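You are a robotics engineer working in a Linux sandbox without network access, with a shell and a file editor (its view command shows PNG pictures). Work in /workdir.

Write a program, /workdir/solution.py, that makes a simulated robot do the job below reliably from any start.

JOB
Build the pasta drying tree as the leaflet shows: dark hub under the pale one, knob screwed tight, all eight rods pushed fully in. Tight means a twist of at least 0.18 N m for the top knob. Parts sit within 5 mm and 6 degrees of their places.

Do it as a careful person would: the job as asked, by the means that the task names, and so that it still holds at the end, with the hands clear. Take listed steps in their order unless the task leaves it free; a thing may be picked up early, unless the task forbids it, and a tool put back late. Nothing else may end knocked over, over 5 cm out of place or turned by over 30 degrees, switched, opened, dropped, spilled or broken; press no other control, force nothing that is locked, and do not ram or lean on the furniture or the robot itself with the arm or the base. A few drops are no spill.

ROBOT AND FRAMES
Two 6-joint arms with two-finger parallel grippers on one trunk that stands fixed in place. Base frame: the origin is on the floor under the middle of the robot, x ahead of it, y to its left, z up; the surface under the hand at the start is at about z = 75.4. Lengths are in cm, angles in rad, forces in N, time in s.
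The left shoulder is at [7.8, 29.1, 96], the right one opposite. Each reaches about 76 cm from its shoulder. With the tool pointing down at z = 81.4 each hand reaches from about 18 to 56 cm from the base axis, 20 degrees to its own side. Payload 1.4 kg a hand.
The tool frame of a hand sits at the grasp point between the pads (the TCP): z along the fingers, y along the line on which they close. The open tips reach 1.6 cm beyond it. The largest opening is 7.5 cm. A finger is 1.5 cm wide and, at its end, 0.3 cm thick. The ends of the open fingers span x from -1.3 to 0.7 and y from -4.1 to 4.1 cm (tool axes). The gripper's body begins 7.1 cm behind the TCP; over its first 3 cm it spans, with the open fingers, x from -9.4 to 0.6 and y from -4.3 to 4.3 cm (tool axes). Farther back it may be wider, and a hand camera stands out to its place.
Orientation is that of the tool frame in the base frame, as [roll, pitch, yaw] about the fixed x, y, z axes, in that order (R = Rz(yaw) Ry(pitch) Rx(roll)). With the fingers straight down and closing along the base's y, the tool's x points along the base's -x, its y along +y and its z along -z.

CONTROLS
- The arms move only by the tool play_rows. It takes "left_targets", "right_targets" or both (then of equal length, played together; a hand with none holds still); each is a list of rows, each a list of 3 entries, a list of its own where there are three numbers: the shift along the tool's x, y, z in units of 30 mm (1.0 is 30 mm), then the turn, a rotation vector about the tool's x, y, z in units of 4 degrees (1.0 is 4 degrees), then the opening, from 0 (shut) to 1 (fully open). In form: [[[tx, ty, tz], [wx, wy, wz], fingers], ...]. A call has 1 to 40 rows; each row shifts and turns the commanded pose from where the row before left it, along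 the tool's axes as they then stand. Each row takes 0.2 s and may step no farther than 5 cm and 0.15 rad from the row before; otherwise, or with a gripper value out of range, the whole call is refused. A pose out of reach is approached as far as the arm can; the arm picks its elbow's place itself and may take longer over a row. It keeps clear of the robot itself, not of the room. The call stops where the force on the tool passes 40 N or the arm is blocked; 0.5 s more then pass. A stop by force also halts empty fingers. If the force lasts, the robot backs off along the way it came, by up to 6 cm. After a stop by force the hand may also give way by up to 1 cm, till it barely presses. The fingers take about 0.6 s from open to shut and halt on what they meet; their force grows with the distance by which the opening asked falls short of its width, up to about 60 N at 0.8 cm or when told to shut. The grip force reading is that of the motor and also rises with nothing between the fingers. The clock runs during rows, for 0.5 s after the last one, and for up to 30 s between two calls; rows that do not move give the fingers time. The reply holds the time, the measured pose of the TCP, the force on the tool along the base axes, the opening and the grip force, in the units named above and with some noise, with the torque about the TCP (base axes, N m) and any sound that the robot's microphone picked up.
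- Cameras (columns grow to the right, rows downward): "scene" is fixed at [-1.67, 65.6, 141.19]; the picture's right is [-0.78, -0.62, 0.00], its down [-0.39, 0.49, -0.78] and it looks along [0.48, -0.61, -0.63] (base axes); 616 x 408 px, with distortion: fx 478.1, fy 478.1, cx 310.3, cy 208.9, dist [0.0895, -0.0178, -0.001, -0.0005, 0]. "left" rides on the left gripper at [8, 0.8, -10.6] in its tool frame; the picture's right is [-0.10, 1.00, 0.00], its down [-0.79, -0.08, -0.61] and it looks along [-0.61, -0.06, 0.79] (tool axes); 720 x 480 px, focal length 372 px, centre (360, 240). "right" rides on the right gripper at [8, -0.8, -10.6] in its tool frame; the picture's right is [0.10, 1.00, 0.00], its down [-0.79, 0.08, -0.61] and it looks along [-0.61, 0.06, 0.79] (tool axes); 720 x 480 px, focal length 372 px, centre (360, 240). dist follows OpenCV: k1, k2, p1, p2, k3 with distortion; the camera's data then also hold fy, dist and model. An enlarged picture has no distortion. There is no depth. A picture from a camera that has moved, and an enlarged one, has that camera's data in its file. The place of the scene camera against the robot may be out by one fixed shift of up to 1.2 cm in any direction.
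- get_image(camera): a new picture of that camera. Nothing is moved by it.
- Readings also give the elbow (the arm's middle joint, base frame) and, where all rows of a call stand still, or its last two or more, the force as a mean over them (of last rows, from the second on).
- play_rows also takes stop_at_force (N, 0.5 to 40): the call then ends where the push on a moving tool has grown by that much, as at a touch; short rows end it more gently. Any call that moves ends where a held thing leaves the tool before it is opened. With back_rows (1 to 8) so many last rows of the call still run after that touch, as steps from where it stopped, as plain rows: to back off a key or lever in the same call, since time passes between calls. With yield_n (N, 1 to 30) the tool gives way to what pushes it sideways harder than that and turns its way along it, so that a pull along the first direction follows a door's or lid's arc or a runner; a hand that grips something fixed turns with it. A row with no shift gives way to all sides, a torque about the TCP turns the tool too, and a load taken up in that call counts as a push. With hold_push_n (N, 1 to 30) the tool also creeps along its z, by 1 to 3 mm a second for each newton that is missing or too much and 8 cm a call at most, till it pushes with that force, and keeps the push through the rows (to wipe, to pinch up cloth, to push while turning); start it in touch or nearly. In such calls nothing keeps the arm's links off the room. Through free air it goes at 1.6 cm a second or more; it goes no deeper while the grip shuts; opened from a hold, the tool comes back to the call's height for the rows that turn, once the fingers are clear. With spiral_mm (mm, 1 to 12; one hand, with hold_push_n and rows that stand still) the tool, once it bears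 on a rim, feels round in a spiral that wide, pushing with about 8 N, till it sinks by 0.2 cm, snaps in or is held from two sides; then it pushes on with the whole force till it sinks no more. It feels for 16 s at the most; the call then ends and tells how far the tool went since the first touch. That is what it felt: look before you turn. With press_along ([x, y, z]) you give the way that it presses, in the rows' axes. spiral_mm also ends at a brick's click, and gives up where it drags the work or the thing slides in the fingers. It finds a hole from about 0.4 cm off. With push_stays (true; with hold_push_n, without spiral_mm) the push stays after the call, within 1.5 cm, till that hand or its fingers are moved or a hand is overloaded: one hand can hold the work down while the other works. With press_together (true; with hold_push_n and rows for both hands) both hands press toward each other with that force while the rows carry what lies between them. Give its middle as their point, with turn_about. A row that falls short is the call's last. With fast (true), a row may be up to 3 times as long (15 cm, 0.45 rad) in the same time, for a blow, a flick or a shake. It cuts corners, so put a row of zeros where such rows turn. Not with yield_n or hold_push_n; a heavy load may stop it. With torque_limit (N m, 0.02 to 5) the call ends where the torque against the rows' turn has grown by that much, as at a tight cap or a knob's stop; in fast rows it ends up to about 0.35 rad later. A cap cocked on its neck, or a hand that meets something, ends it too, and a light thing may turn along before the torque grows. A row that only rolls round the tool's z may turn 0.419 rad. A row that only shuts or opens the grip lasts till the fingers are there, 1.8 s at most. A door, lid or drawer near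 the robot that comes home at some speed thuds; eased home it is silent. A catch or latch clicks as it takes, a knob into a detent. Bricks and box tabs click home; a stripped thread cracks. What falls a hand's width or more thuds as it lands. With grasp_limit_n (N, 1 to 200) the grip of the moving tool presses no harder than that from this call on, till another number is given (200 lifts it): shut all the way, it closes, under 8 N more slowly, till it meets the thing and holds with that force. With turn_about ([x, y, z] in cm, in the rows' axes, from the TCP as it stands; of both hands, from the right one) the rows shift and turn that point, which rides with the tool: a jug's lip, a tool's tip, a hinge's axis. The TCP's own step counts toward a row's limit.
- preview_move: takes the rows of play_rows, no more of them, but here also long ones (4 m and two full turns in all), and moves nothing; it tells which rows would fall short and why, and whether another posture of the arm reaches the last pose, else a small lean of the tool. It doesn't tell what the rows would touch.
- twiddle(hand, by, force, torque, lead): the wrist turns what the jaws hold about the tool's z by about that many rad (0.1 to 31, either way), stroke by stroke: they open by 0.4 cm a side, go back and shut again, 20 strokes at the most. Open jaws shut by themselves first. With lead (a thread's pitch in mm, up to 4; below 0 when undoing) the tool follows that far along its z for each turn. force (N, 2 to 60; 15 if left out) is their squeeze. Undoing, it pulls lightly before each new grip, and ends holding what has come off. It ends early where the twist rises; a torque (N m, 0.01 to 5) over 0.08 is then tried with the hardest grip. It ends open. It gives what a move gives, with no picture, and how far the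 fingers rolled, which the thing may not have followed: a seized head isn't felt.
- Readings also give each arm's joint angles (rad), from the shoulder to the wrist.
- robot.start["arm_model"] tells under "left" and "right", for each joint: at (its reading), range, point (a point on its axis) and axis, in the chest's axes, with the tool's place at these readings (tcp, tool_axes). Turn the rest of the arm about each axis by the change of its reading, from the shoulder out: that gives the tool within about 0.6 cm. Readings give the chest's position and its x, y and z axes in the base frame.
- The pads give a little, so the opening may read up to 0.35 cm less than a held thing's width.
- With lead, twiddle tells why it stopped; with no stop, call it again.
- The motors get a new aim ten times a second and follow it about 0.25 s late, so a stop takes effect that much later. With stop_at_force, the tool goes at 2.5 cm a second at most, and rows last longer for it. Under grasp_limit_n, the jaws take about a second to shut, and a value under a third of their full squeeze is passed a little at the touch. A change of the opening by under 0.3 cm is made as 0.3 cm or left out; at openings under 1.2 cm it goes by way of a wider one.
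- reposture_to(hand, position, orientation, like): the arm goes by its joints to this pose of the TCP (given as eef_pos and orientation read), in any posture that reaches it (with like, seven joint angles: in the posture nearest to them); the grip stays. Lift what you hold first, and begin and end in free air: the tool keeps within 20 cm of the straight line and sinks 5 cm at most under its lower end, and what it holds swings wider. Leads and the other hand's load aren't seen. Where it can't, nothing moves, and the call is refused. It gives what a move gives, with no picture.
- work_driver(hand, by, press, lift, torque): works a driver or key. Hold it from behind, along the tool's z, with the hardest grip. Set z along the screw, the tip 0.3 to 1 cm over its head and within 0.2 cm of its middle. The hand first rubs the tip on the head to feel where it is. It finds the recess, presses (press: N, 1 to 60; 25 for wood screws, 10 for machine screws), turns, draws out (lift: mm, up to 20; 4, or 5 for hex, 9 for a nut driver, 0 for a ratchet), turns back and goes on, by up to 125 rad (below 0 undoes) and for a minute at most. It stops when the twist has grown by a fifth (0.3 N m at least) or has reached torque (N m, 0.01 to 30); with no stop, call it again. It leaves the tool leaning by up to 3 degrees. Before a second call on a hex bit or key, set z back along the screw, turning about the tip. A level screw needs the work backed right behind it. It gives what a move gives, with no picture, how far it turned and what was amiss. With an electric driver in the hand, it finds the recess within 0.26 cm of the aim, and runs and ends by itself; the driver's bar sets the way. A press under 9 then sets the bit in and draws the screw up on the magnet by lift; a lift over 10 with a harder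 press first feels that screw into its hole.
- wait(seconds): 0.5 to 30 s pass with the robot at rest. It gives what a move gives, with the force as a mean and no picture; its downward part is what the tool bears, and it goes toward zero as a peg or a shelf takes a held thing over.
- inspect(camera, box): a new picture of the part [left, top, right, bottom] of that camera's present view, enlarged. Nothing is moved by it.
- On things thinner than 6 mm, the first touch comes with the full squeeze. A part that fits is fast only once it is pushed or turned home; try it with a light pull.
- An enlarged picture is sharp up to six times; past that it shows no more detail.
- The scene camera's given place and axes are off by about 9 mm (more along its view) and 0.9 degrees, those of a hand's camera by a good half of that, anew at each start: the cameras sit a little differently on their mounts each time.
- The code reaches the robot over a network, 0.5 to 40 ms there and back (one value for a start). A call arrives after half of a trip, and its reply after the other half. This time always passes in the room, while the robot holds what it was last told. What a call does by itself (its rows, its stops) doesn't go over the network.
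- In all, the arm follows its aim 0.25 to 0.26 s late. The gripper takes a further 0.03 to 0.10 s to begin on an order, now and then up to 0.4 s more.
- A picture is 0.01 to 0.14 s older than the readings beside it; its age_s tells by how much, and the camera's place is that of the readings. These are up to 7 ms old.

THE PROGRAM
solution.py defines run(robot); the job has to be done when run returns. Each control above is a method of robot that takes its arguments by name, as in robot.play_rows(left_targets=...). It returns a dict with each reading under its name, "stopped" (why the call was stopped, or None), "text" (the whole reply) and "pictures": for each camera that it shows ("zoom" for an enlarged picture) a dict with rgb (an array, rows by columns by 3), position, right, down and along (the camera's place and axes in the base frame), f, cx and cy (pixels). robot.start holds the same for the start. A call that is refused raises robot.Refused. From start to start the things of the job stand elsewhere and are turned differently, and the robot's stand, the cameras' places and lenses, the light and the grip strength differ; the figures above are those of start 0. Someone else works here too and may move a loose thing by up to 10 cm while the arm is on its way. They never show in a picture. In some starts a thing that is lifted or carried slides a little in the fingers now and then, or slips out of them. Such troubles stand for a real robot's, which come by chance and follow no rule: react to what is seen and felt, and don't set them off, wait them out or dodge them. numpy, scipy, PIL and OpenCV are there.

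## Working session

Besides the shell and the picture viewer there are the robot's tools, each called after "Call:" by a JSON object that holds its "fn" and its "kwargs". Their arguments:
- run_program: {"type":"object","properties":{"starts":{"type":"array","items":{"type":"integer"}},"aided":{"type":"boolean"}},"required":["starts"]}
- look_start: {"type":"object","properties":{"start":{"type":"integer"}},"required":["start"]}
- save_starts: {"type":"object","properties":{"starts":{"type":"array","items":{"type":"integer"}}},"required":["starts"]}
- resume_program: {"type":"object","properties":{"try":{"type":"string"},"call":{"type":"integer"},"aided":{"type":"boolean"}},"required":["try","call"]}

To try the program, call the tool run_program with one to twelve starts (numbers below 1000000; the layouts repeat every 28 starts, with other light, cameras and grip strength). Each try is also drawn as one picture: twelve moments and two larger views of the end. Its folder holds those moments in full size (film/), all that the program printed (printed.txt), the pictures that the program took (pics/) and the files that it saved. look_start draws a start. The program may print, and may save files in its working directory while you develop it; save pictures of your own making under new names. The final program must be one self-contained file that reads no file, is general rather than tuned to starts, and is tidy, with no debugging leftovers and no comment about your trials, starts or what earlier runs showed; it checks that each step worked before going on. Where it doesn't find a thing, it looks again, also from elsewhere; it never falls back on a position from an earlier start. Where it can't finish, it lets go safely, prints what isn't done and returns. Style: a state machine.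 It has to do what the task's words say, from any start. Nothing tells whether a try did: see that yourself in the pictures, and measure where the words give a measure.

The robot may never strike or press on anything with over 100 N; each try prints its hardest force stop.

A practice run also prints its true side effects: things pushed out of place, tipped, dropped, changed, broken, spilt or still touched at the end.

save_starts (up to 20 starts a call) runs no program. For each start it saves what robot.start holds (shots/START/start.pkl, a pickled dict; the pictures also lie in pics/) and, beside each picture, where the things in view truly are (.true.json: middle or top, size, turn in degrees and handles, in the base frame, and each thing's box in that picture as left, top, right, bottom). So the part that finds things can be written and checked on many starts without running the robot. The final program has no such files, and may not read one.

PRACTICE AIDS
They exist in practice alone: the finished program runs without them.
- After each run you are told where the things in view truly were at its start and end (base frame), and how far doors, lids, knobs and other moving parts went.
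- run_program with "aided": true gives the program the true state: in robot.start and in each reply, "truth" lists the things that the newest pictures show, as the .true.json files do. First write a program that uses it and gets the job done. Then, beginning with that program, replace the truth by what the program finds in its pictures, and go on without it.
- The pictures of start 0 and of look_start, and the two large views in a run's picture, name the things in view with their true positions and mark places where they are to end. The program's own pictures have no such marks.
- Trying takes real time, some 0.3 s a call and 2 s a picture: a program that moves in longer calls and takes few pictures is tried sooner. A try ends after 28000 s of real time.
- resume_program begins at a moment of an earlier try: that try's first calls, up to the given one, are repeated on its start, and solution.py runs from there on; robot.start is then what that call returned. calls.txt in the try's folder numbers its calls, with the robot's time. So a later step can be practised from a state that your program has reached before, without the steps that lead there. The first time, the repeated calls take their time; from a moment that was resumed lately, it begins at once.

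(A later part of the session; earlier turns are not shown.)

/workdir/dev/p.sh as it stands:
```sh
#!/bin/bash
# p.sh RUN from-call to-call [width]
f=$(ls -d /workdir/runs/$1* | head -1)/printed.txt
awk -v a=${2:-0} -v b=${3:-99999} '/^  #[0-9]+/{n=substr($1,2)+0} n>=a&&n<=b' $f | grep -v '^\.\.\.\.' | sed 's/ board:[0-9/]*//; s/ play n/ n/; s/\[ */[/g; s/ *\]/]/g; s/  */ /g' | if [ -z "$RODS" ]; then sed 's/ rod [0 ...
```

View /tmp/a.jpg

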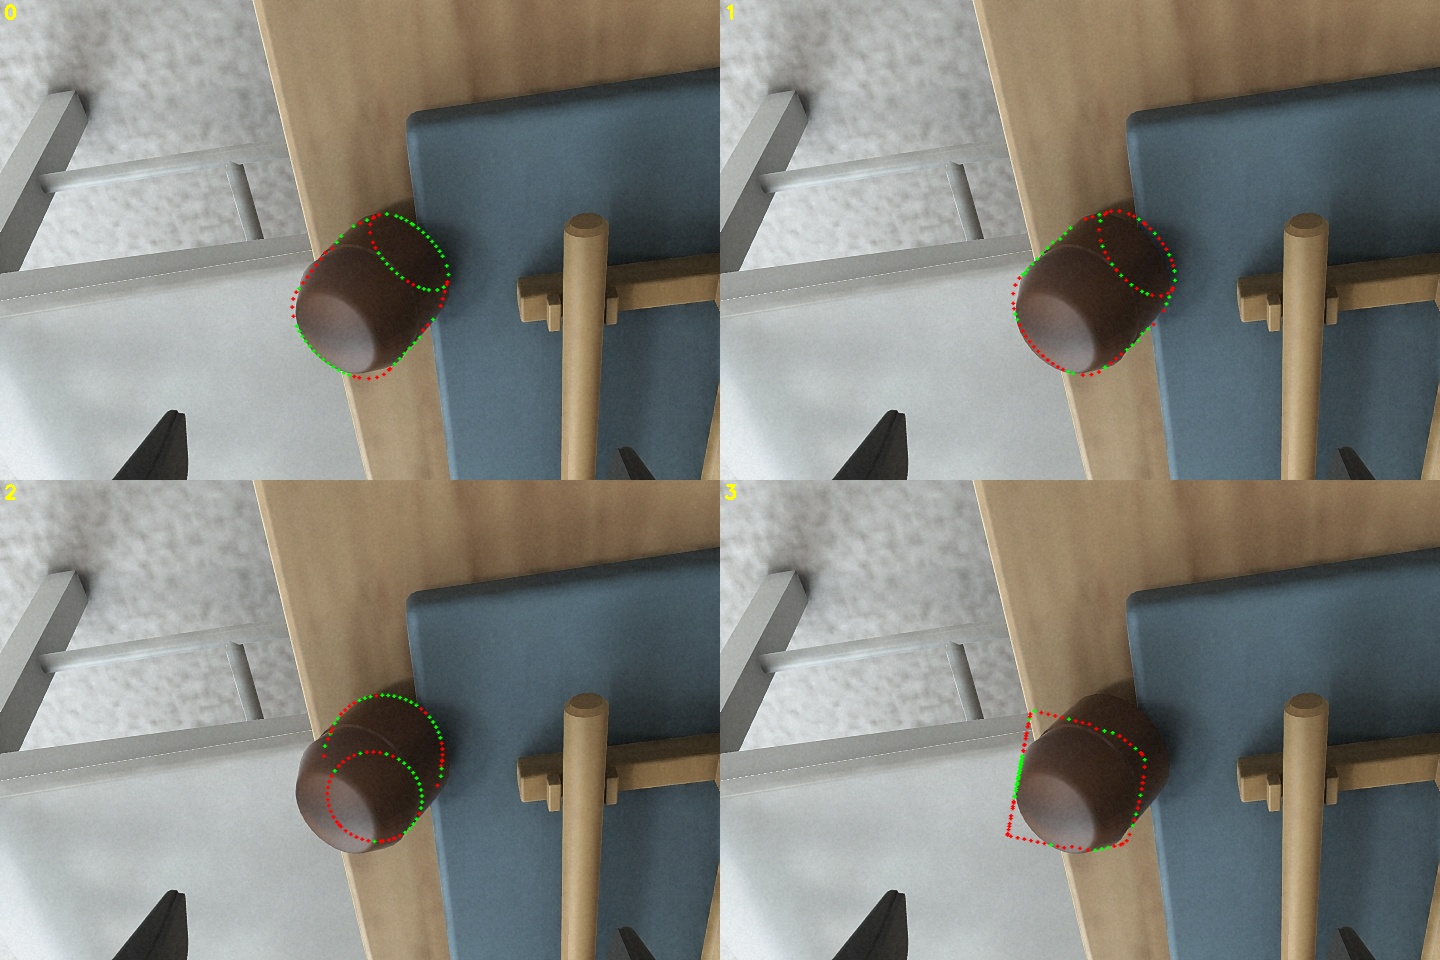

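```bash
cd /workdir && dev/p.sh 026_start108 50 100 170 | grep -v "^ #[0-9]* t[0-9]" | head -60; echo; dev/p.sh 026_start77 7 60 170 | grep -v "^ #[0-9]* t[0-9]" | head -70
```

```text
 #50 look scene f549 hand[0.04 -0.04 -0.03 -0.01 -0.01 -0.] post:36/42 | 
> spot base False 
 #52 look left f372 hand[0.05 -0.05 -0.08 0.18 -0.19 -0.15] dark hub:44/50 pale hub:19/24 | 
> spot base False 
 #54 look right f372 hand[0.31 0.06 0.12 0.25 -0.16 -0.12] | 
> spot base False 
 #56 look left f372 hand[0.02 -0.16 0.07 0.34 -0.02 0.14] dark hub:35/45 pale hub:26/31 | 
> spot base False 
 #58 look right f372 hand[0.04 -0.14 0.04 0.19 0.11 0.06] dark hub:30/37 | 
> spot base False 
 #60 look left f372 hand[0.59 -0.04 -0.01 0.2 -0.45 -0.18] dark hub:27/41 pale hub:8/11 | 
> spot base False 
 #62 look right f372 hand[-0. 0.14 -0.01 0.01 -0.13 0.08] dark hub:22/27 | 
> spot base False 
 #64 look left f372 hand[0.2 -0.05 -0.03 0.19 0.46 -0.16] dark hub:58/70 pale hub:9/9 | 
 #64 look left f372 hand[-0.02 -0. -0.01 -0.03 0.09 0.01] base:16/30 dark hub:58/70 pale hub:9/9 | base(NO)[-0.44 -0.33 0.07 -0.06 0.03 -0.06]
> spot base True [86.57 -13.52 77.57] z[0. 0. 1.]
 #66 look right f372 hand[0.19 -0.01 -0.12 -0.02 -0.01 -0.14] base:31/139 post:51/52 | 
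> spot base False 
 #69 look right f372 hand[-0.05 0.07 -0.01 -0.08 -0.05 -0.15] post:107/108 | 
> spot base False 
 #71 look left f372 hand[-0.04 0.03 0.12 0.03 0.04 0.15] dark hub:26/35 pale hub:35/45 | 
> spot base False 
 #73 look right f372 hand[0.05 0.03 -0.02 -0.09 -0.04 -0.16] post:26/29 | 
> spot base False 
 #75 look left f372 hand[0.03 0.01 -0.04 0.02 0.08 -0.1] dark hub:48/53 pale hub:48/56 | 
> spot base False 
 #77 look right f372 hand[-0. -0.01 -0.16 0.12 0.04 -0.09] post:66/69 | 
> spot base False 
!! TROUBLE LOCATE the base is nowhere to be seen
LOCATE: the base is nowhere to be seen
== RECOVER base call 77 t210 wall 512 T:post[67.0,-29.0,90.8]y-90t0 dark[67.0,26.0,78.0]y-90t0 pale[67.0,35.5,78.0]y-90t0 knob[44.7,-36.5,77.6]y131t30 base[58.0,3.0,78.9]
== LOCATE base call 82 t224 wall 530
 #83 look left f372 hand[-0.18 -0.03 -0.01 0.07 -0.15 -0.08] dark hub:26/31 pale hub:30/36 | 
 #83 look left f372 hand[-0.02 0. -0. 0. 0.02 0.] base:64/80 dark hub:26/31 pale hub:30/36 | base[-0. 0.01 -0. 0.1 0.15 -4.05]
> spot base True [58.92 2.62 78.78] z[0.01 0. 1.]
 #85 look left f372 hand[-0.3 0.15 -0.04 -0.01 -0.17 -0.42] base:137/158 dark hub:22/27 pale hub:14/18 | 
 #86 look left f707 hand[0.01 0. -0.01 -0. 0.03 0.03] base:282/293 | base[0.02 0. -0.02 0.02 0.23 0.1]
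> spot base True [58.66 2.61 78.76] z[0.02 -0. 1.]
== LOCATE post call 86 t232 wall 550
== GRASP post call 86 t232 wall 550
 #89 look right f372 hand[-0.27 0.05 -0.26 -0.12 -0.4 0.08] post:149/152 | post[0.54 -0.15 -0.36 -0.14 0.43 0.3]
> take post right z[0.97 -0.01 -0.25]
== PRESENT post call 92 t246 wall 571
 #93 look right f372 hand[0. 0. 0. 0. 0. 0.] post:90/91 | post[0.18 -0.04 0. -0.25 -0.83 -0.26]
 #96 look right f372 hand[0. -0. 0. 0. 0. 0.] post:92/92 | post[-0. 0.02 -0. 0.08 -0.08 0.] base(NO)[0. 0. 0. 0. 0. 0.]
 #98 look left f676 hand[0.01 -0.18 -0.22 -0.13 0.29 0.75] base:234/251 post:80/80 | base[-0.05 -0.3 0.01 -0.43 0.47 0.08] post[0.01 -0.12 -0.11 -0.45 1.58 0.96]
 #100 look right f372 hand[0.02 -0.01 0.01 -0.01 0.03 -0.03] post:90/91 | post[0.01 0.02 0.02 0.07 -0.04 -0.08] base(NO)[0.01 0.02 0.02 0.03 -0.03 -0.02]

 #7 look left f372 hand[-0.01 -0. -0.01 -0.01 0.03 -0.01] base:88/98 post:8/9 | base[-0.02 0.01 -0. 0.01 -0.09 -0.02]
> spot base True [48.28 13.2 79.06] z[-0. -0. 1.]
 #7 look left f372 hand[0. -0. -0.01 -0.01 0.01 -0.] base:86/93 post:8/9 dark hub:37/43 | dark hub[0.01 0. -0.01 0.01 -0.01 0.04]
> spot dark hub True [56.91 36.39 78.11] z[-0. -0. 1.]
 #7 look left f372 hand[-0. -0. -0. -0. 0.01 -0.] base:86/92 post:8/9 dark hub:37/43 pale hub:22/36 | pale hub[-0. -0.02 0.01 -0.08 -0. -0.01]
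> spot pale hub True [67.5 35.93 78.32] z[-0.07 1. 0.]
 #7 look left f372 hand[-0. -0. -0. -0. 0. -0.] base:86/92 post:8/9 dark hub:37/43 pale hub:22/36 knob:13/13 | knob[0. 0.08 0. 1.81 1.85 0.15]
> spot knob True [62.61 -3.48 78.4] z[-0.61 -0.79 -0.08]
 #9 look left f372 hand[-0.12 0.33 -0.6 0.2 0.12 -0.26] base:33/33 dark hub:47/53 | 
 #10 look left f1122 hand[-0. 0.01 -0.01 0.02 0.02 -0.] dark hub:204/222 | dark hub[0.01 -0. -0.01 0.05 -0.04 0.01]
> spot dark hub True [56.43 36.43 78.1] z[-0. -0. 1.]
 #12 look left f372 hand[0.32 -0.09 0.24 0.35 0.5 -0.03] dark hub:17/17 pale hub:18/105 | 
> spot pale hub False 
 #14 look left f372 hand[-0. -0. 0.01 0.02 0.02 -0.01] dark hub:17/17 | 
> spot pale hub False 
 #15 look right f372 hand[0.03 -0. 0.02 0.11 -0.06 0.13] base:24/33 post:54/55 | 
> spot pale hub False 
 #16 look scene f367 hand[-0.04 0.03 0.03 0.01 0.04 -0.] base:23/30 post:29/42 dark hub:20/22 | 
 #16 look scene f367 hand[-0.02 0.01 0.01 0. 0.02 -0.] base:23/29 post:29/42 dark hub:20/22 pale hub:21/21 | pale hub[0.02 -0.07 0.02 0.01 -0.01 -2.79]
> spot pale hub True [56.28 45.99 78.11] z[-0. -0. 1.]
 #18 look left f372 hand[0.05 -0.14 0.07 0.34 0.16 0.24] dark hub:53/65 pale hub:53/67 | 
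 #19 look left f1014 hand[0.02 -0.02 -0.02 -0.05 -0.03 -0.] dark hub:116/126 pale hub:189/233 | pale hub[0.02 0. -0.02 -0.07 -0.02 -0.04]
> spot pale hub True [56.21 45.98 78.15] z[-0. 0. 1.]
 #21 look right f372 hand[1.28 0.84 0.94 0.2 0.16 -0.24] base:37/45 knob:17/36 | 
 #22 look right f796 hand[-0. 0. -0. 0. 0.02 -0.01] knob:58/64 | knob[0.04 0.01 -0.03 0. 0.07 0.14]
> spot knob True [63.63 -3.45 78.03] z[-0.01 0.02 1.]
== LOCATE base call 22 t67 wall 247
 #24 look left f372 hand[-0.05 0.33 0.09 -0.28 0.25 -0.21] base:139/154 post:41/41 dark hub:15/17 | 
> spot base False 
 #26 look left f372 hand[0. 0. 0. 0.01 0.01 0.] post:40/41 dark hub:15/17 | 
> spot base False 
 #27 look right f372 hand[-0.03 0.04 0.01 0.04 -0.23 0.] knob:26/31 | 
> spot base False 
 #28 look scene f367 hand[0.03 0.02 0.01 0.01 -0.02 -0.] post:12/15 dark hub:21/23 pale hub:20/20 | 
> spot base False 
 #30 look left f372 hand[-0.01 0.02 -0.01 -0.17 -0.1 0.05] post:13/14 dark hub:35/40 pale hub:29/39 | 
> spot base False 
 #33 look left f372 hand[-0.05 0.11 0.14 -0.12 0.08 0.01] knob:3/4 | 
> spot base False 
 #35 look left f372 hand[0.14 -0.19 0.2 0.06 0.39 0.3] dark hub:27/32 knob:16/19 | 
> spot base False 
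 #37 look left f372 hand[0.2 -0.03 -0.05 0.05 0.42 -0.05] knob:18/20 | 
> spot base False 
 #39 look left f372 hand[-0.07 0.02 -0.06 -0.02 -0.15 0.01] dark hub:49/55 pale hub:36/44 | 
> spot base False 
 #41 look right f372 hand[-0.1 -0. 0.04 0.23 -0.2 0.11] pale hub:7/7 knob:15/16 | 
> spot base False 
 #43 look left f372 hand[-0.05 0.04 -0.11 -0.05 -0.15 -0.11] dark hub:33/38 pale hub:53/65 | 
> spot base False 
 #45 look right f372 hand[-0.02 0.22 0.01 0.06 -0.07 -0.19] post:61/62 knob:19/20 | 
> spot base False 
 #47 look left f372 hand[-0.11 -0.04 -0.01 0.22 -0.16 -0.17] dark hub:46/55 pale hub:12/12 | 
> spot base False 
 #49 look right f372 hand[0.01 -0.03 -0.02 -0.15 -0.08 0.18] post:26/28 | 
> spot base False 
 #51 look left f372 hand[0.11 -0.05 0.04 0.04 0.21 0.08] pale hub:29/37 | 
> spot base False 
 #53 look right f372 hand[0.07 0.03 -0.09 -0. 0.39 0.22] post:39/39 dark hub:7/10 knob:10/11 | 
> spot base False 
!! TROUBLE LOCATE the base is nowhere to be seen
LOCATE: the base is nowhere to be seen
== RECOVER base call 53 t154 wall 412 T:post[57.0,-19.0,90.8]y-90t0 dark[57.0,36.0,78.0]y-90t0 pale[57.0,45.5,78.0]y-90t0 knob[62.9,-4.6,78.2]y-161t0 base[48.0,13.0,78.9]
== LOCATE base call 58 t168 wall 425
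 #59 look left f372 hand[-0.04 0.04 -0.01 -0.11 -0. -0.04] post:6/7 dark hub:37/43 pale hub:12/16 knob:7/9 | 
 #59 look left f372 hand[-0.01 -0. -0.01 -0. 0.02 -0.01] base:89/109 post:6/7 dark hub:37/43 pale hub:12/16 knob:7/9 | base[0.01 -0. -0.01 -0.01 -0.03 -0.06]
> spot base True [48.09 13.74 78.95] z[-0. 0. 1.]
```

```bash
cd /workdir && grep -n "^def \|^class \|^[A-Z_, ]* = " src/a_geom.py src/c_belief.py src/e_plan.py | cut -c1-170; cat src/f_arm.py
```

```text
src/a_geom.py:17:DEG = math.pi / 180
src/a_geom.py:18:UP = np.array([0.0, 0.0, 1.0])
src/a_geom.py:21:def rx(a):
src/a_geom.py:26:def ry(a):
src/a_geom.py:31:def rz(a):
src/a_geom.py:36:def rot(v):
src/a_geom.py:40:def rotvec(R):
src/a_geom.py:44:def skew(v):
src/a_geom.py:48:def cross(a, b):
src/a_geom.py:52:def norm(v):
src/a_geom.py:56:def unit(v):
src/a_geom.py:60:def pose(R=None, p=(0, 0, 0)):
src/a_geom.py:61:    T = np.eye(4)
src/a_geom.py:68:def shift(x=0.0, y=0.0, z=0.0):
src/a_geom.py:72:def moved(T, step):
src/a_geom.py:77:def inv(T):
src/a_geom.py:81:def apply(T, points):
src/a_geom.py:85:def nudge(T, d):
src/a_geom.py:90:def offset(A, B):
src/a_geom.py:92:    D = inv(A) @ B
src/a_geom.py:96:def carry(T):
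src/a_geom.py:98:    C = np.zeros((6, 6))
src/a_geom.py:104:def spread(cm, degrees):
src/a_geom.py:108:def grid(x0, x1, y0, y1, step):
src/a_geom.py:112:def between(A, B, step=1.5, turn=4 * DEG):
src/a_geom.py:121:SIDE = {"left": -1.0, "right": 1.0}
src/a_geom.py:122:LOW = np.array([-2.58, -1.535, 0.035, -1.535, 0.035, -2.059])
src/a_geom.py:123:HIGH = np.array([3.01, 2.059, 3.054, 1.535, 3.106, 2.059])
src/a_geom.py:124:DOWN = np.diag([-1.0, 1.0, -1.0])
src/a_geom.py:125:WRIST_TO_TCP = np.array([4.4, 0.0, 16.63])
src/a_geom.py:126:UPPER, FORE, FORE_BEND = 26.4, math.hypot(24.5, 6.0), math.atan2(6.0, 24.5)
src/a_geom.py:127:OPENING = 7.5
src/a_geom.py:130:def aim(azimuth, tilt, roll=0.0):
src/a_geom.py:135:def chain(side, q):
src/a_geom.py:138:    Z = rz(s * q[0])
src/a_geom.py:144:    P = Z @ ry(q[1] + q[2] + q[3] - math.pi)
src/a_geom.py:146:    R = P @ rx(-s * (q[4] - math.pi / 2)) @ DOWN @ rz(s * q[5])
src/a_geom.py:152:def fk(side, q):
src/a_geom.py:156:def jacobian(side, q):
src/a_geom.py:162:def ik(side, T):
src/a_geom.py:166:    M = rz(-azimuth) @ T[:3, :3] @ DOWN
src/a_geom.py:182:def leeway(q):
src/a_geom.py:187:def camera_mount(side):
src/c_belief.py:4:class Belief:
src/c_belief.py:32:class Frame:
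src/c_belief.py:46:        C = np.eye(6) if pivot is None else carry(shift(*pivot * -1) @ self.local)
src/c_belief.py:63:        J = np.zeros((6, len(self.belief.x))) if self.parent is None else carry(self.local) @ self.parent.slope()
src/c_belief.py:68:class Part(Frame):
src/c_belief.py:108:        J = carry(shift(*self.kind.tip)) @ (self.slope() - carry(inv(self.host.T) @ self.T) @ self.host.slope())
src/c_belief.py:127:class Hand:
src/c_belief.py:130:    MIDDLE = np.array([0.0, 0.6, 1.5, 0.6, 1.57, 0.0])
src/c_belief.py:131:    DRIFT = np.array([0.2, 0.25, 0.3, 0.35, 0.35, 0.35]) * DEG
src/c_belief.py:132:    PLAY = 0.2 * DEG
src/c_belief.py:134:    KILOGRAMS = np.array([[1.0], [0.8], [0.4], [0.7]]) * (np.arange(6) < np.array([[2], [3], [5], [6]]))
src/c_belief.py:195:        J = np.zeros((6, len(self.belief.x)))
src/e_plan.py:3:LEVERS = np.array([45.0, 45.0, 35.0, 24.0, 19.0, 12.0])
src/e_plan.py:6:def placed(T, balls):
src/e_plan.py:10:def space_between(a, b):
src/e_plan.py:15:def read_balls(side, q):
src/e_plan.py:20:class Room:
src/e_plan.py:29:        P = np.abs(self.into[:, :, :3] @ balls[:, :3].T + self.into[:, :, 3:]) - self.sizes[:, :3, None]
src/e_plan.py:36:PEDESTAL = Room([(pedestal_shape(), np.eye(4))])
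src/e_plan.py:39:def own_room(side, q):
src/e_plan.py:44:def travel(a, b):
src/e_plan.py:48:def route(start, goal, rest, clearance, margin, rng):
# ---------------------------------------------------------------- driving the arms

FRICTION = np.array([0.17, 0.33, 0.25, 0.25, 0.27, 0.2]) * DEG
STIFFNESS = np.array([8000.0, 8000.0, 8000.0, 1000.0, 1000.0, 1000.0])
WIGGLE = (1.5, 1.5, -1.3, -1.3, 0.0)
TREMBLE = (*np.repeat([2.7, -2.2, 1.8, -1.45, 1.15, -0.85, 0.6], 2), 0.0)


class Trouble(Exception):
    """A step did not work."""


def read_posture(reply, side):
    """The joint angles, sharpened by the finer reading of the tool's pose."""
    q = np.delete(reply[side + "_joint angles"], 2)
    T = pose(Rotation.from_euler("xyz", reply[side + "_orientation"]).as_matrix(), reply[side + "_eef_pos"])
    trust = np.array([0.04, 0.04, 0.04, 0.8, 0.8, 0.8])
    J = jacobian(side, q) * trust[:, None]
    return q + np.linalg.solve(J.T @ J + np.eye(6), J.T @ (trust * offset(fk(side, q), T)))


class Arm(Hand):
    """One arm: what it was last told, how far friction makes its joints trail that, and what it holds."""

    def __init__(self, rig, side):
        super().__init__(rig.belief, side, read_posture(rig.reply, side))
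        self.rig, self.aimed, self.opening, self.held = rig, self.q.copy(), 1.0, None
        self.bias = np.zeros(6)
        self.mount = true_mount(side, rig.reply["pictures"][side])
        self.rest = ik(side, pose(aim(0, 25), (27, -31 * SIDE[side], 101)))
        self.aside = self.rest - (55 * DEG, 0, 0, 0, 0, 0)

    def reading(self, name):
        return np.array(self.rig.reply[f"{self.side}_{name}"])

    def balls(self, q, gap=None):
        hand = hand_balls(round(self.gap if gap is None else gap, 1))
        return np.vstack([placed(self.at(q), hand), arm_balls(self.side, q)])

    def bulk(self, q):
        load = [placed(self.at(q) @ self.held.local, self.held.shape.balls)] if self.held else []
        return np.vstack([self.balls(q)] + load)

    def clearance(self, busy=()):
        """The arm's clearance as a function of its posture: from the other arm too, also at its `busy` postures."""
        other = self.rig.other(self)
        balls = np.vstack([other.balls(other.q)] + [other.balls(q, OPENING) for q in busy])
        read = np.vstack([read_balls(other.side, q) for q in (other.q, *busy)])
        room = self.rig.room([self.held], balls)
        return lambda q: min(room.clearance(self.bulk(q)), own_room(self.side, q) + 1.0,
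                             space_between(read_balls(self.side, q), read) + 2.0)

    def rows(self, commands):
        poses = [fk(self.side, q) for q in (self.aimed, *commands)]
        steps = [offset(a, b) for a, b in zip(poses, poses[1:])]
        return [[(d[:3] / 3).tolist(), (d[3:] / (4 * DEG)).tolist(), self.opening] for d in steps]

    def relax(self, done=False):
        """Commands the arm to be where it is, unless the robot has done so by itself."""
        q, T = self.q.copy(), fk(self.side, self.q)
        if not done:
            self.rig.call("reposture_to", hand=self.side, position=T[:3, 3].tolist(), like=np.insert(q, 2, 0).tolist(),
                          orientation=Rotation.from_matrix(T[:3, :3]).as_euler("xyz").tolist())
        self.aimed = q

    def play(self, commands, **options):
        self.rig.play({self: commands}, **options)

    def strain(self, q, force, point, torque=np.zeros(3)):
        """How far the soft joints have to be commanded beyond q to exert a force at a point and a torque (N cm)."""
        _, points, axes = chain(self.side, self.true_angles(q))
        return (cross(axes, point - apply(self.end_errors()[0], points)) @ force + axes @ torque) / STIFFNESS

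    def command(self, q):
        """What holds the arm and its load at q."""
        if self.held is None:
            return q + self.bias
        return q + self.bias + self.strain(q, self.held.kind.weight * UP, apply(self.at(q) @ self.held.local, self.held.kind.middle))

    def led(self, postures):
        """Commands that lead each moving joint by as much as it will trail."""
        lead, last, commands = np.clip(self.aimed - self.command(self.q), -FRICTION, FRICTION), self.q, []
        for q in postures:
            moves = np.abs(q - last) > 0.1 * DEG
            lead, last = np.where(moves, np.sign(q - last) * FRICTION, lead), np.where(moves, q, last)
            commands.append(self.command(last) + lead)
        return commands

    def shaken(self, command, pattern):
        """A tremble about a command, upward first, that frees the joints from friction and hardly moves the TCP."""
        J = fk(self.side, command)[:3, :3] @ jacobian(self.side, command)[:3]
        swing = min((FRICTION * (1, *signs) for signs in itertools.product((1, -1), repeat=5)), key=lambda d: norm(J @ d))
        return [command + k * math.copysign(1, J[2] @ swing) * swing for k in pattern]

    def paced(self, corners):
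        """Rows along straight lines between postures, slow at both ends."""
        rows = [corners[0]]
        for a, b in zip(corners, corners[1:]):
            t, length = 0.0, travel(a, b)
            while t < length:
                speed = np.abs(jacobian(self.side, rows[-1]) @ (b - a) / length)
                step = min(3.6 / norm(speed[:3]), 0.115 / (norm(speed[3:]) + 1e-9), 6.0)
                t = min(length, t + min(step, 1.5 + 0.6 * t, 0.7 + 0.5 * (length - t)))
                rows.append(a + (b - a) * t / length)
        return rows[1:] or corners[-1:]

    def postures(self, poses):
        postures = [self.posture(T) for T in poses]
        if any(q is None for q in postures):
            raise Trouble(f"a place is out of the {self.side} arm's reach")
        return postures

    def slide(self, T, step=1.2):
        """Goes to T in a straight line."""
        self.play(self.led(self.postures(between(self.T, T, step))))

    def settle(self, T, point=(0, 0, 0), within=0.15):
        """Comes to rest at T, till that point of the tool's frame is so near its place."""
        for _ in range(3):
            *way, q = self.postures(between(self.T, T))
            self.play([self.command(p) for p in way] + self.shaken(self.command(q), TREMBLE))
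            if norm(offset(self.T, T)[:3]) > 0.9:
                raise Trouble(f"something is in the {self.side} hand's way")
            self.bias = self.bias + 0.6 * (q - self.q)
            if norm(apply(self.T, point) - apply(T, point)) < within:
                break

    def go(self, goal):
        """Goes to a posture by a way that keeps clear of everything."""
        ways = (route(self.q, goal, self.rest, self.clearance(), margin, self.rig.rng) for margin in (2.0, 1.2))
        corners = next(filter(None, ways), None)
        if corners is None:
            raise Trouble(f"no clear way for the {self.side} arm")
        self.bias = self.bias * math.exp(-travel(self.q, goal) / 20)
        self.play(self.led(self.paced(corners)))

    def retire(self, balls=()):
        """Goes to rest, or farther aside where that would be near something or near these balls."""
        self.go(self.rest if self.rig.room([self.held], balls).clearance(self.bulk(self.rest)) > 5 else self.aside)

    def open_to(self, gap):
        self.opening = min(1.0, gap / OPENING)
        self.play([self.aimed])

    def shut(self, newtons=200):
        self.opening = 0.0
        self.play([self.aimed], grasp_limit_n=newtons)


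class Rig:
    """The robot with its cameras, and the things that it knows of."""

    def __init__(self, robot):
        self.robot, self.reply, self.belief = robot, robot.start, Belief()
        self.rng, self.failures = self.belief.rng, 0
        self.arms = [Arm(self, side) for side in SIDE]
        self.left, self.right = self.arms
        self.tripod = Frame(self.belief, "scene camera")
        self.tripod.put(None, given_pose(robot.start["pictures"]["scene"]), 1.0, 0.7)
        self.surroundings = surroundings_shape()
        self.board = Frame(self.belief, "board", board_shape())
        self.base, self.post = Part(self.belief, "base", BASE), Part(self.belief, "post", POST)
        self.hubs = [Part(self.belief, "dark hub", DARK_HUB), Part(self.belief, "pale hub", PALE_HUB)]
        self.knob = Part(self.belief, "knob", KNOB)
        self.rods = [Part(self.belief, f"rod {k + 1}", ROD) for k in range(8)]
        self.parts = [self.base, self.post, *self.hubs, self.knob, *self.rods]

    @property
    def things(self):
        return [t for t in (self.board, *self.parts) if t.known]

    def other(self, arm):
        return self.left if arm is self.right else self.right

    def whim(self):
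        """A random cost that makes other choices likely once a step has failed."""
        return 0.4 * min(self.failures, 4) * self.rng.random()

    def call(self, control, **arguments):
        try:
            self.reply = getattr(self.robot, control)(**arguments)
        except self.robot.Refused as refusal:
            raise Trouble(f"the robot refused: {refusal}")
        for arm in self.arms:
            arm.turn_to(read_posture(self.reply, arm.side))
            arm.gap = float(arm.reading("finger_gap"))

    def spaced(self, commands):
        """The same commands, with more between them where a row would be too long."""
        tracks = {arm: np.array([arm.aimed, *postures]) for arm, postures in commands.items()}
        steps = np.array([[offset(fk(arm.side, a), fk(arm.side, b)) for a, b in zip(track, track[1:])]
                          for arm, track in tracks.items()])
        counts = np.maximum(norm(steps[..., :3]) / 4.5, norm(steps[..., 3:]) / 0.145).max(0).astype(int) + 1
        return {arm: [a + (b - a) * (k + 1) / n for a, b, n in zip(track, track[1:], counts) for k in range(n)]
                for arm, track in tracks.items()}

    def play(self, commands, **options):
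        """Plays each arm's list of commanded postures, one a row."""
        commands = self.spaced(commands)
        for i in range(0, max(map(len, commands.values())), 40):
            rows = {arm.side + "_targets": arm.rows(postures[i:i + 40]) for arm, postures in commands.items()}
            self.call("play_rows", **rows, **options)
            for arm, postures in commands.items():
                arm.aimed = postures[i:i + 40][-1]
            why = self.reply["stopped"] or ("out of reach" in self.reply["text"] and "a place was out of reach")
            if why:
                for arm in commands:
                    arm.relax("commanded pose is now the measured one" in self.reply["text"])
                raise Trouble(f"a move was cut short: {why}")

    def in_reach(self, commands):
        rows = {arm.side + "_targets": arm.rows(postures) for arm, postures in commands.items()}
        return "fall short" not in self.robot.preview_move(**rows)["text"]

    def clutter(self, but):
        return Room([(t.shape, t.T) for t in self.things if t is not but])

    def room(self, but, balls=()):
        shapes = [(t.shape, t.T) for t in self.things if t not in but]
        return Room(shapes + [(self.surroundings, self.board.T)] if shapes else [], balls)

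    def view(self, arm, picture=None, around=()):
        """A picture from an arm's camera or (None) the scene's, enlarged around some points if given."""
        name = arm.side if arm else "scene"
        frame, mount = (arm, arm.mount) if arm else (self.tripod, np.eye(4))
        if len(around):
            first = self.robot.start["pictures"][name]
            P, size = apply(inv(frame.T @ mount), around), np.array(first["rgb"].shape[1::-1])
            uv = ((first["cx"], first["cy"]) + first["f"] * P[:, :2] / np.maximum(P[:, 2:], 1)).clip(0, size)
            half = size * np.clip(((np.ptp(uv, axis=0) + 30) / size).max(), 0.25, 1) / 2
            middle = ((uv.min(0) + uv.max(0)) / 2).clip(half, size - half)
            picture = self.robot.inspect(camera=name, box=[*map(float, middle - half), *map(float, middle + half)])
            picture = picture["pictures"]["zoom"]
        elif picture is None:
            picture = self.robot.get_image(camera=name)["pictures"][name]
        return View(picture, frame, mount, self.arms)
```

```bash
cd /workdir/dev && python3 t35.py 026_start77 25 base; cp /tmp/a.jpg /tmp/b.jpg; dev=1; ./p.sh 026_start108 44 50 170; python3 t35.py 026_start108 47 base
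```

```text
[{'name': 'marble base', 'centre': [48.0, 13.0, 78.9], 'size': [17.6, 17.6, 4.7], 'yaw': -90.0, 'tilt': 0, 'foot_top_z': [76.6, 81.3]}]
believed [48.06 13.81 76.74] 1.0186621599896561 0.030305538038235106
24 candidates
[0.12 0.53 2.35] [0. 0. 1.] -> [47.73 14.01 76.76] [-0.01  0.01  1.  ] merit 0.23 78/296 cost 5.2 like 1.00 clear -0.07
[0.12 0.53 2.35] [0. 0. 1.] -> [47.38 14.16 76.74] [-0. -0.  1.] merit 0.23 74/302 cost 1.3 like 1.00 clear -0.04
[0.12 0.53 2.35] [0. 0. 1.] -> [47.39 14.2  76.75] [-0.01  0.    1.  ] merit 0.24 78/304 cost 1.7 like 1.00 clear -0.04
[0.12 0.53 2.35] [0. 0. 1.] -> [47.77 14.01 76.75] [-0.01  0.01  1.  ] merit 0.26 86/300 cost 4.5 like 1.00 clear -0.05
 #44 t119.0 R n16 p[27.11 -30.95 101.47] F[0.8 0.2 2.1] M[-0.03 -0.03 0.05] g7.5 0 
 #45 t122.4 L n14 p[54.08 3.29 89.86] F[7.4 -4.7 2.8] M[0.03 0.1 0.02] g7.5 0 
 #46 look left f372 hand[0.2 -0.22 -0.27 0.26 -0.31 0.21] base:156/164 post:10/11 | 
> spot base False 
 #48 look left f372 hand[0.01 -0.05 -0.02 -0.16 0. -0.05] post:10/11 | 
> spot base False 
 #49 look right f372 hand[0.02 0.01 0.05 -0.12 -0.04 -0.08] post:52/54 dark hub:19/22 | 
> spot base False 
 #50 look scene f549 hand[0.04 -0.04 -0.03 -0.01 -0.01 -0.] post:36/42 | 
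> spot base False 
[{'name': 'marble base', 'centre': [58.0, 3.0, 78.9], 'size': [17.6, 17.6, 4.7], 'yaw': -90.0, 'tilt': 0, 'foot_top_z': [76.6, 81.3]}]
believed [58.46  2.69 76.48] 1.4166094766809763 0.03192474008348731
24 candidates
[0.52 0.88 2.35] [0. 0. 1.] -> [57.75  3.48 76.48] [0. 0. 1.] merit 0.28 81/276 cost 1.1 like 1.00 clear -0.03
[0.52 0.88 2.35] [0. 0. 1.] -> [57.67  3.55 76.49] [-0.01  0.01  1.  ] merit 0.26 82/284 cost 4.2 like 1.00 clear -0.06
[0.52 0.88 2.35] [0. 0. 1.] -> [57.75  3.5  76.48] [-0.  0.  1.] merit 0.27 78/279 cost 1.0 like 1.00 clear -0.05
[0.52 0.88 2.35] [0. 0. 1.] -> [57.69  3.52 76.49] [-0.  0.  1.] merit 0.25 79/285 cost 3.9 like 1.00 clear -0.03
[ 1.57 -0.87  2.35] [0. 0. 1.] -> [58.46  2.61 76.46] [0.01 0.   1.  ] merit 0.84 252/276 cost 10.3 like 1.00 clear -0.10
```

View /tmp/b.jpg

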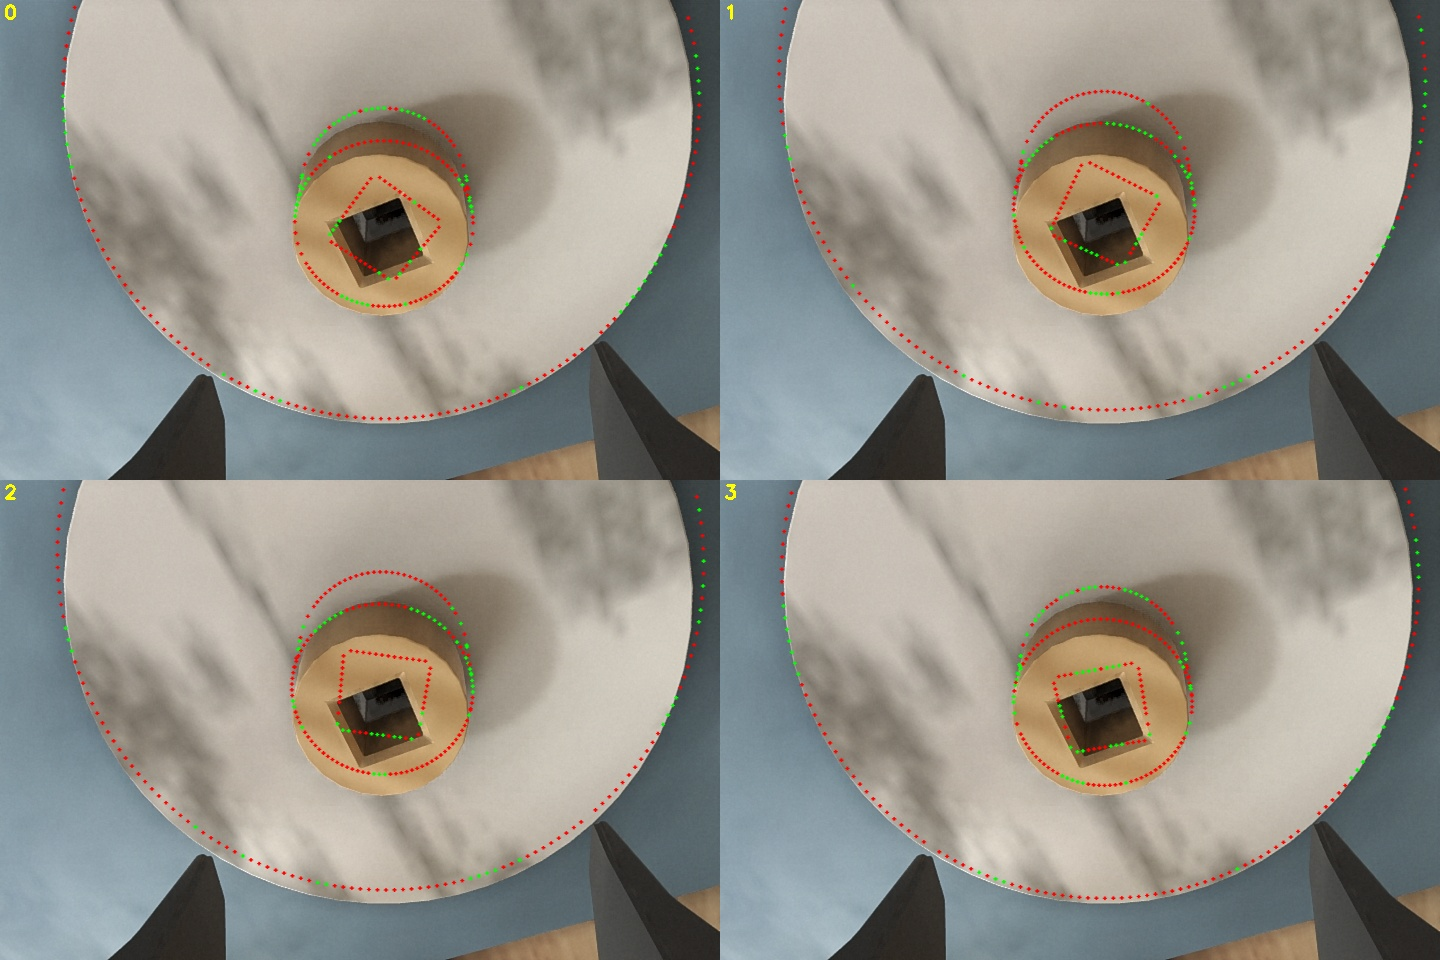

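```bash
cd /workdir && dev/p.sh 026_start77 60 200 210 | grep -E "^(==|!!|>)|look" | cut -c1-230 | head -90
```

```text
 #61 look left f372 hand[-0.07 0.03 -0.04 -0.1 -0.15 -0.05] base:138/150 dark hub:41/45 | 
 #62 look left f806 hand[-0. 0. -0.01 0. 0.01 0.] base:276/311 | base[0.01 -0.01 -0.01 -0.01 -0.02 -10.95]
> spot base True [48.03 13.76 78.96] z[-0. 0. 1.]
== LOCATE post call 62 t176 wall 443
== GRASP post call 62 t176 wall 443
 #65 look right f372 hand[0.04 -0.05 -0.14 0.02 0.06 -0.06] post:142/143 | post[0.24 0.08 0.01 0.09 -0.04 0.15]
> take post right z[0.97 0.03 -0.24]
== PRESENT post call 68 t190 wall 460
 #69 look right f372 hand[0. 0. 0. 0. 0. 0.] post:73/73 | post[-0.12 0.18 -0. -0.38 -0.11 -0.19]
 #72 look right f372 hand[0. 0. 0. 0. 0. 0.] post:71/73 | post[0.13 0.04 -0.01 0.16 -0.81 -0.02] base(NO)[0. 0. -0. 0. 0. 0.]
 #74 look left f687 hand[0.2 0. -0.24 -0.16 0.37 -0.02] base:262/282 post:72/72 knob:11/14 | base[-0.07 -0.37 0.04 -0.34 0.17 -0.92] post[-0.16 -0.61 -0.18 -0.56 0.96 -2.42]
 #75 look scene f1473 hand[0.14 -0.17 -0.02 -0.09 -0.07 0.01] base:22/55 post:47/62 | base(NO)[0.05 0.01 -0.03 -0.12 0.02 -0.04] post[0.06 0.36 0.09 -0.25 0.2 -0.05]
 #79 look right f372 hand[0.01 -0.04 0.02 0.22 0.02 -0.03] post:90/91 | post[-0.01 0.07 0.01 0.23 0.05 0.64] base(NO)[-0.01 0.08 0.01 0.09 -0.01 0.2]
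 #80 look left f969 hand[0.03 0.02 -0.05 -0.01 -0.02 0.02] base:260/274 post:114/118 knob:16/19 | post[0.12 -0.13 0.1 -0.04 -0.16 1.05] base[-0.02 -0.01 -0.02 0.05 0.03 -0.73]
 #81 look scene f1474 hand[-0.07 -0.33 -0.02 -0.17 0.04 -0.04] base:19/50 post:55/73 | post[-0.03 -0.07 -0.07 -0.42 -0.18 0.05] base(NO)[0. -0.01 -0.03 -0.11 -0.16 0.]
> approach True doubt 0.098 err[0.08 -0.13 4.31 -0.14 -0.11 2.19] T:post[48.1,12.7,96.1]y-75t0 base[48.0,13.0,78.9]y-90t0
== INSERT post call 81 t217 wall 551
> feed err[0.22 0.09 3.46 0.34 -1.05 -0.71] T:post[48.0,12.9,95.3]y-78t1 base[48.0,13.0,78.9]y-90t0
!! TROUBLE INSERT the post sticks 3.5 cm short of its seat
== RECOVER post call 92 t240 wall 612 T:post[48.0,12.9,95.3]y-78t1 dark[57.0,36.0,78.0]y-90t0 pale[57.0,45.5,78.0]y-90t0 knob[62.9,-4.6,78.2]y-161t0 base[48.0,13.0,78.9]y-90t0
 #98 look left f999 hand[-0.04 0.05 0.03 -0.02 0.01 -0.11] base:270/298 post:50/50 knob:13/13 | base[-0.06 -0.11 0.02 0.05 -0.03 -4.75]
== PRESENT post call 98 t248 wall 635
 #99 look right f372 hand[0.02 0. 0. -0.04 0.02 -0.05] post:85/88 | post[-0.06 0.07 0.02 0.32 -0.17 -0.19]
 #101 look right f372 hand[0. 0. 0. -0.01 0. -0.01] post:86/87 | post[0.05 0.02 0. 0.11 -0.2 -0.07] base(NO)[0. 0. 0. 0.01 -0. -0.01]
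 #103 look left f693 hand[0.1 0.06 -0.19 -0.22 0.12 -0.06] base:242/256 post:48/48 knob:12/15 | base[-0.13 -0.23 -0.03 -0.15 0.11 -1.46] post[-0.22 -0.26 -0.02 -0.22 1.05 -0.25]
 #107 look right f372 hand[0.01 -0. 0.01 -0. 0.02 -0.01] post:82/84 | post[-0. 0.02 0.01 0.08 -0.04 -0.04] base(NO)[0. 0.01 0.01 0.01 -0.02 -0.]
 #108 look left f972 hand[-0.02 -0. -0.02 -0.01 0.02 0.01] base:269/273 post:124/125 knob:18/22 | post[-0.04 0.06 -0.06 0.08 0.13 -0.26] base[-0.01 0.01 -0.02 -0. 0.01 -2.54]
 #109 look scene f1474 hand[0.03 -0.07 0. -0.04 -0.01 -0.] base:16/46 post:38/58 | post[0.01 0.14 0.05 -0.08 0.02 0.16] base(NO)[0.01 0.02 -0. -0.04 -0.02 -0.02]
> approach True doubt 0.091 err[-0.07 0.26 4.14 0.06 0.28 2.38] T:post[48.0,13.1,96.1]y-83t0 base[48.0,13.0,78.9]y-90t0
== INSERT post call 109 t269 wall 699
> feed err[0.23 -0.05 3.24 0.16 -1.32 -1.25] T:post[47.8,12.9,95.2]y-86t1 base[48.0,13.0,78.9]y-90t0
!! TROUBLE INSERT the post sticks 3.2 cm short of its seat
== RECOVER post call 120 t291 wall 760 T:post[47.8,12.9,95.2]y-86t1 dark[57.0,36.0,78.0]y-90t0 pale[57.0,45.5,78.0]y-90t0 knob[62.9,-4.6,78.2]y-161t0 base[48.0,13.0,78.9]y-90t0
 #126 look left f997 hand[-0.02 -0. 0.01 0.06 0.02 0.18] base:262/295 post:47/48 knob:10/11 | base[0.07 0.04 0.01 -0.01 -0.02 -1.21]
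== PRESENT post call 126 t300 wall 779
 #127 look right f372 hand[0. -0. 0. 0.01 0. -0.] post:85/86 | post[-0. 0.01 -0. 0.06 -0.48 0.07]
 #129 look right f372 hand[-0. -0. 0. 0. -0. 0.] post:85/86 | post[0.03 0.01 -0. 0.05 -0.14 0.06] base(NO)[-0. 0. -0. 0. 0. 0.]
 #131 look left f696 hand[0. 0.21 -0.14 -0.44 0.11 0.35] base:238/248 post:66/67 knob:21/24 | base[-0.4 -0.04 -0.05 -0.08 0.57 -0.67] post[-0.44 -0.05 0.01 -0.07 1.69 0.59]
 #135 look right f372 hand[-0. -0. 0.01 -0.02 -0. 0.] post:82/83 | post[-0.02 -0.01 -0. -0.04 -0.01 -0.13] base(NO)[-0.01 -0. 0. -0.01 0. -0.02]
 #136 look left f938 hand[0.01 -0.01 0.01 0.04 -0. 0.03] base:270/273 post:126/128 | post[-0.04 0.11 0.02 0.03 0.05 0.67] base[0.01 0.02 0.02 0. -0. -0.56]
 #137 look scene f1474 hand[-0.07 -0.01 -0. -0. 0.04 -0.02] base:18/38 post:26/61 dark hub:8/8 | post(NO)[0.02 -0. -0.01 -0.03 -0.04 -0.01] base(NO)[0.03 0.01 -0. 0.03 -0.03 -0.02]
> approach True doubt 0.074 err[-0.14 0.07 4.01 -0.11 0.25 1.1] T:post[47.9,13.1,96.0]y-88t0 base[48.0,13.0,78.9]y-90t0
== INSERT post call 137 t321 wall 840
> feed err[-0.04 0.02 0.05 -0.09 -0.8 -0.37] T:post[47.9,12.9,92.0]y-90t1 base[48.0,13.0,78.9]y-90t0
 #153 look left f614 hand[0.01 -0.01 -0. 0.06 0.06 0.22] base:110/115 post:99/132 dark hub:42/48 knob:14/16 | base[0.07 -0.04 0.03 -0.08 -0.03 -1.52] post[0.07 -0.03 0.02 -0.11 -0.02 -1.85]
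> seen_in_seat post True h 0.04+-0.10 T:post[48.0,13.0,92.0]y-90t0 base[48.0,13.0,78.9]y-90t0
== LOCATE dark hub call 153 t354 wall 906
 #155 look left f372 hand[-0.06 -0.02 -0.01 -0.04 -0.15 -0.08] base:31/31 dark hub:47/53 pale hub:50/62 | 
> spot dark hub False 
 #157 look left f372 hand[0. -0. 0. -0.02 -0. -0.01] base:31/31 pale hub:49/62 | 
> spot dark hub False 
 #158 look right f372 hand[-0.02 -0.03 -0.06 -0. -0.02 0.03] base:29/35 knob:8/9 | 
> spot dark hub False 
 #159 look scene f367 hand[-0.01 0.01 -0. 0.01 0.01 0.] base:17/27 post:27/39 pale hub:19/20 knob:3/4 | 
> spot dark hub False 
 #161 look left f372 hand[0.05 0.04 0.01 -0.07 0.11 -0.02] base:7/7 pale hub:53/65 | 
> spot dark hub False 
 #163 look left f372 hand[-0.03 -0.03 0.03 0.08 0.02 -0.12] base:93/114 post:31/34 pale hub:36/44 | 
> spot dark hub False 
 #165 look left f372 hand[0. 0.02 -0.01 -0.01 0.01 -0.01] pale hub:27/36 | 
> spot dark hub False 
 #167 look left f372 hand[0.01 -0.01 -0.02 -0. 0. -0.] base:28/28 post:13/13 knob:16/19 | 
> spot dark hub False 
 #169 look left f372 hand[-0.02 -0.04 -0. 0.15 -0.03 -0.01] pale hub:12/12 | 
> spot dark hub False 
 #171 look left f372 hand[0.01 0.05 0.03 -0.1 0. -0.07] base:134/148 post:36/38 pale hub:34/42 | 
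> spot dark hub False 
 #173 look left f372 hand[-0.04 -0.07 0.02 0.05 0.02 0.01] base:96/108 post:64/66 knob:15/20 | 
 #173 look left f372 hand[-0.01 -0.01 -0.01 -0.03 0.02 -0.01] base:97/108 post:64/66 dark hub:24/36 knob:16/20 | dark hub[0.01 0.53 0.06 -1.67 0.27 0.27]
> spot dark hub True [65.67 13.99 76.85] z[-0.07 -0.05 1.]
 #175 look left f372 hand[0.03 -0.02 -0.06 -0.09 0.15 -0.03] base:26/26 dark hub:20/87 knob:18/19 | 
> spot dark hub False 
 #179 look left f372 hand[-0.07 -0.01 0.03 -0.06 -0.1 0.08] base:132/148 post:21/23 knob:5/5 | 
> spot dark hub False 
 #181 look right f372 hand[0.08 0.15 0.22 -0.03 -0. -0.24] knob:20/22 | 
> spot dark hub False 
 #183 look right f372 hand[-0.03 -0.03 0.05 0.15 -0.01 0.23] base:60/81 post:17/17 pale hub:2/9 knob:8/9 | 
> spot dark hub False 
 #185 look right f372 hand[0.04 0.04 -0.11 -0. 0.14 0.07] base:18/23 knob:13/18 | 
> spot dark hub False 
 #187 look right f372 hand[-0.02 -0.01 0.05 -0.03 -0.1 0.13] base:3/5 knob:13/14 | 
> spot dark hub False 
!! TROUBLE LOCATE the dark hub is nowhere to be seen
== RECOVER dark hub call 187 t434 wall 1025 T:post[48.0,13.0,92.0]y-90t0 dark[57.0,36.0,78.0]y-90t0 pale[57.0,45.5,78.0]y-90t0 knob[62.9,-4.6,78.2]y-161t0 base[48.0,13.0,78.9]y-90t0
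 #193 look left f996 hand[0. -0.02 0.01 0.07 0.02 0.03] base:248/275 post:65/66 knob:10/11 | base[0.03 0.07 -0. 0.06 -0.02 0.19]
== LOCATE dark hub call 193 t445 wall 1037
 #194 look left f372 hand[0. -0.02 0.02 0.01 0. -0.03] base:81/102 post:26/28 pale hub:16/18 knob:7/9 | 
 #194 look left f372 hand[0. -0. -0. -0.01 -0. -0.] base:81/102 post:26/28 dark hub:38/43 pale hub:16/18 knob:7/9 | dark hub[0. 0. -0. 0.01 0. 0.]
> spot dark hub True [56.38 37. 77.99] z[0. -0. 1.]
 #196 look left f372 hand[-0.06 0.03 -0.05 -0.04 -0.17 -0.13] base:32/32 dark hub:49/54 pale hub:47/62 | 
```

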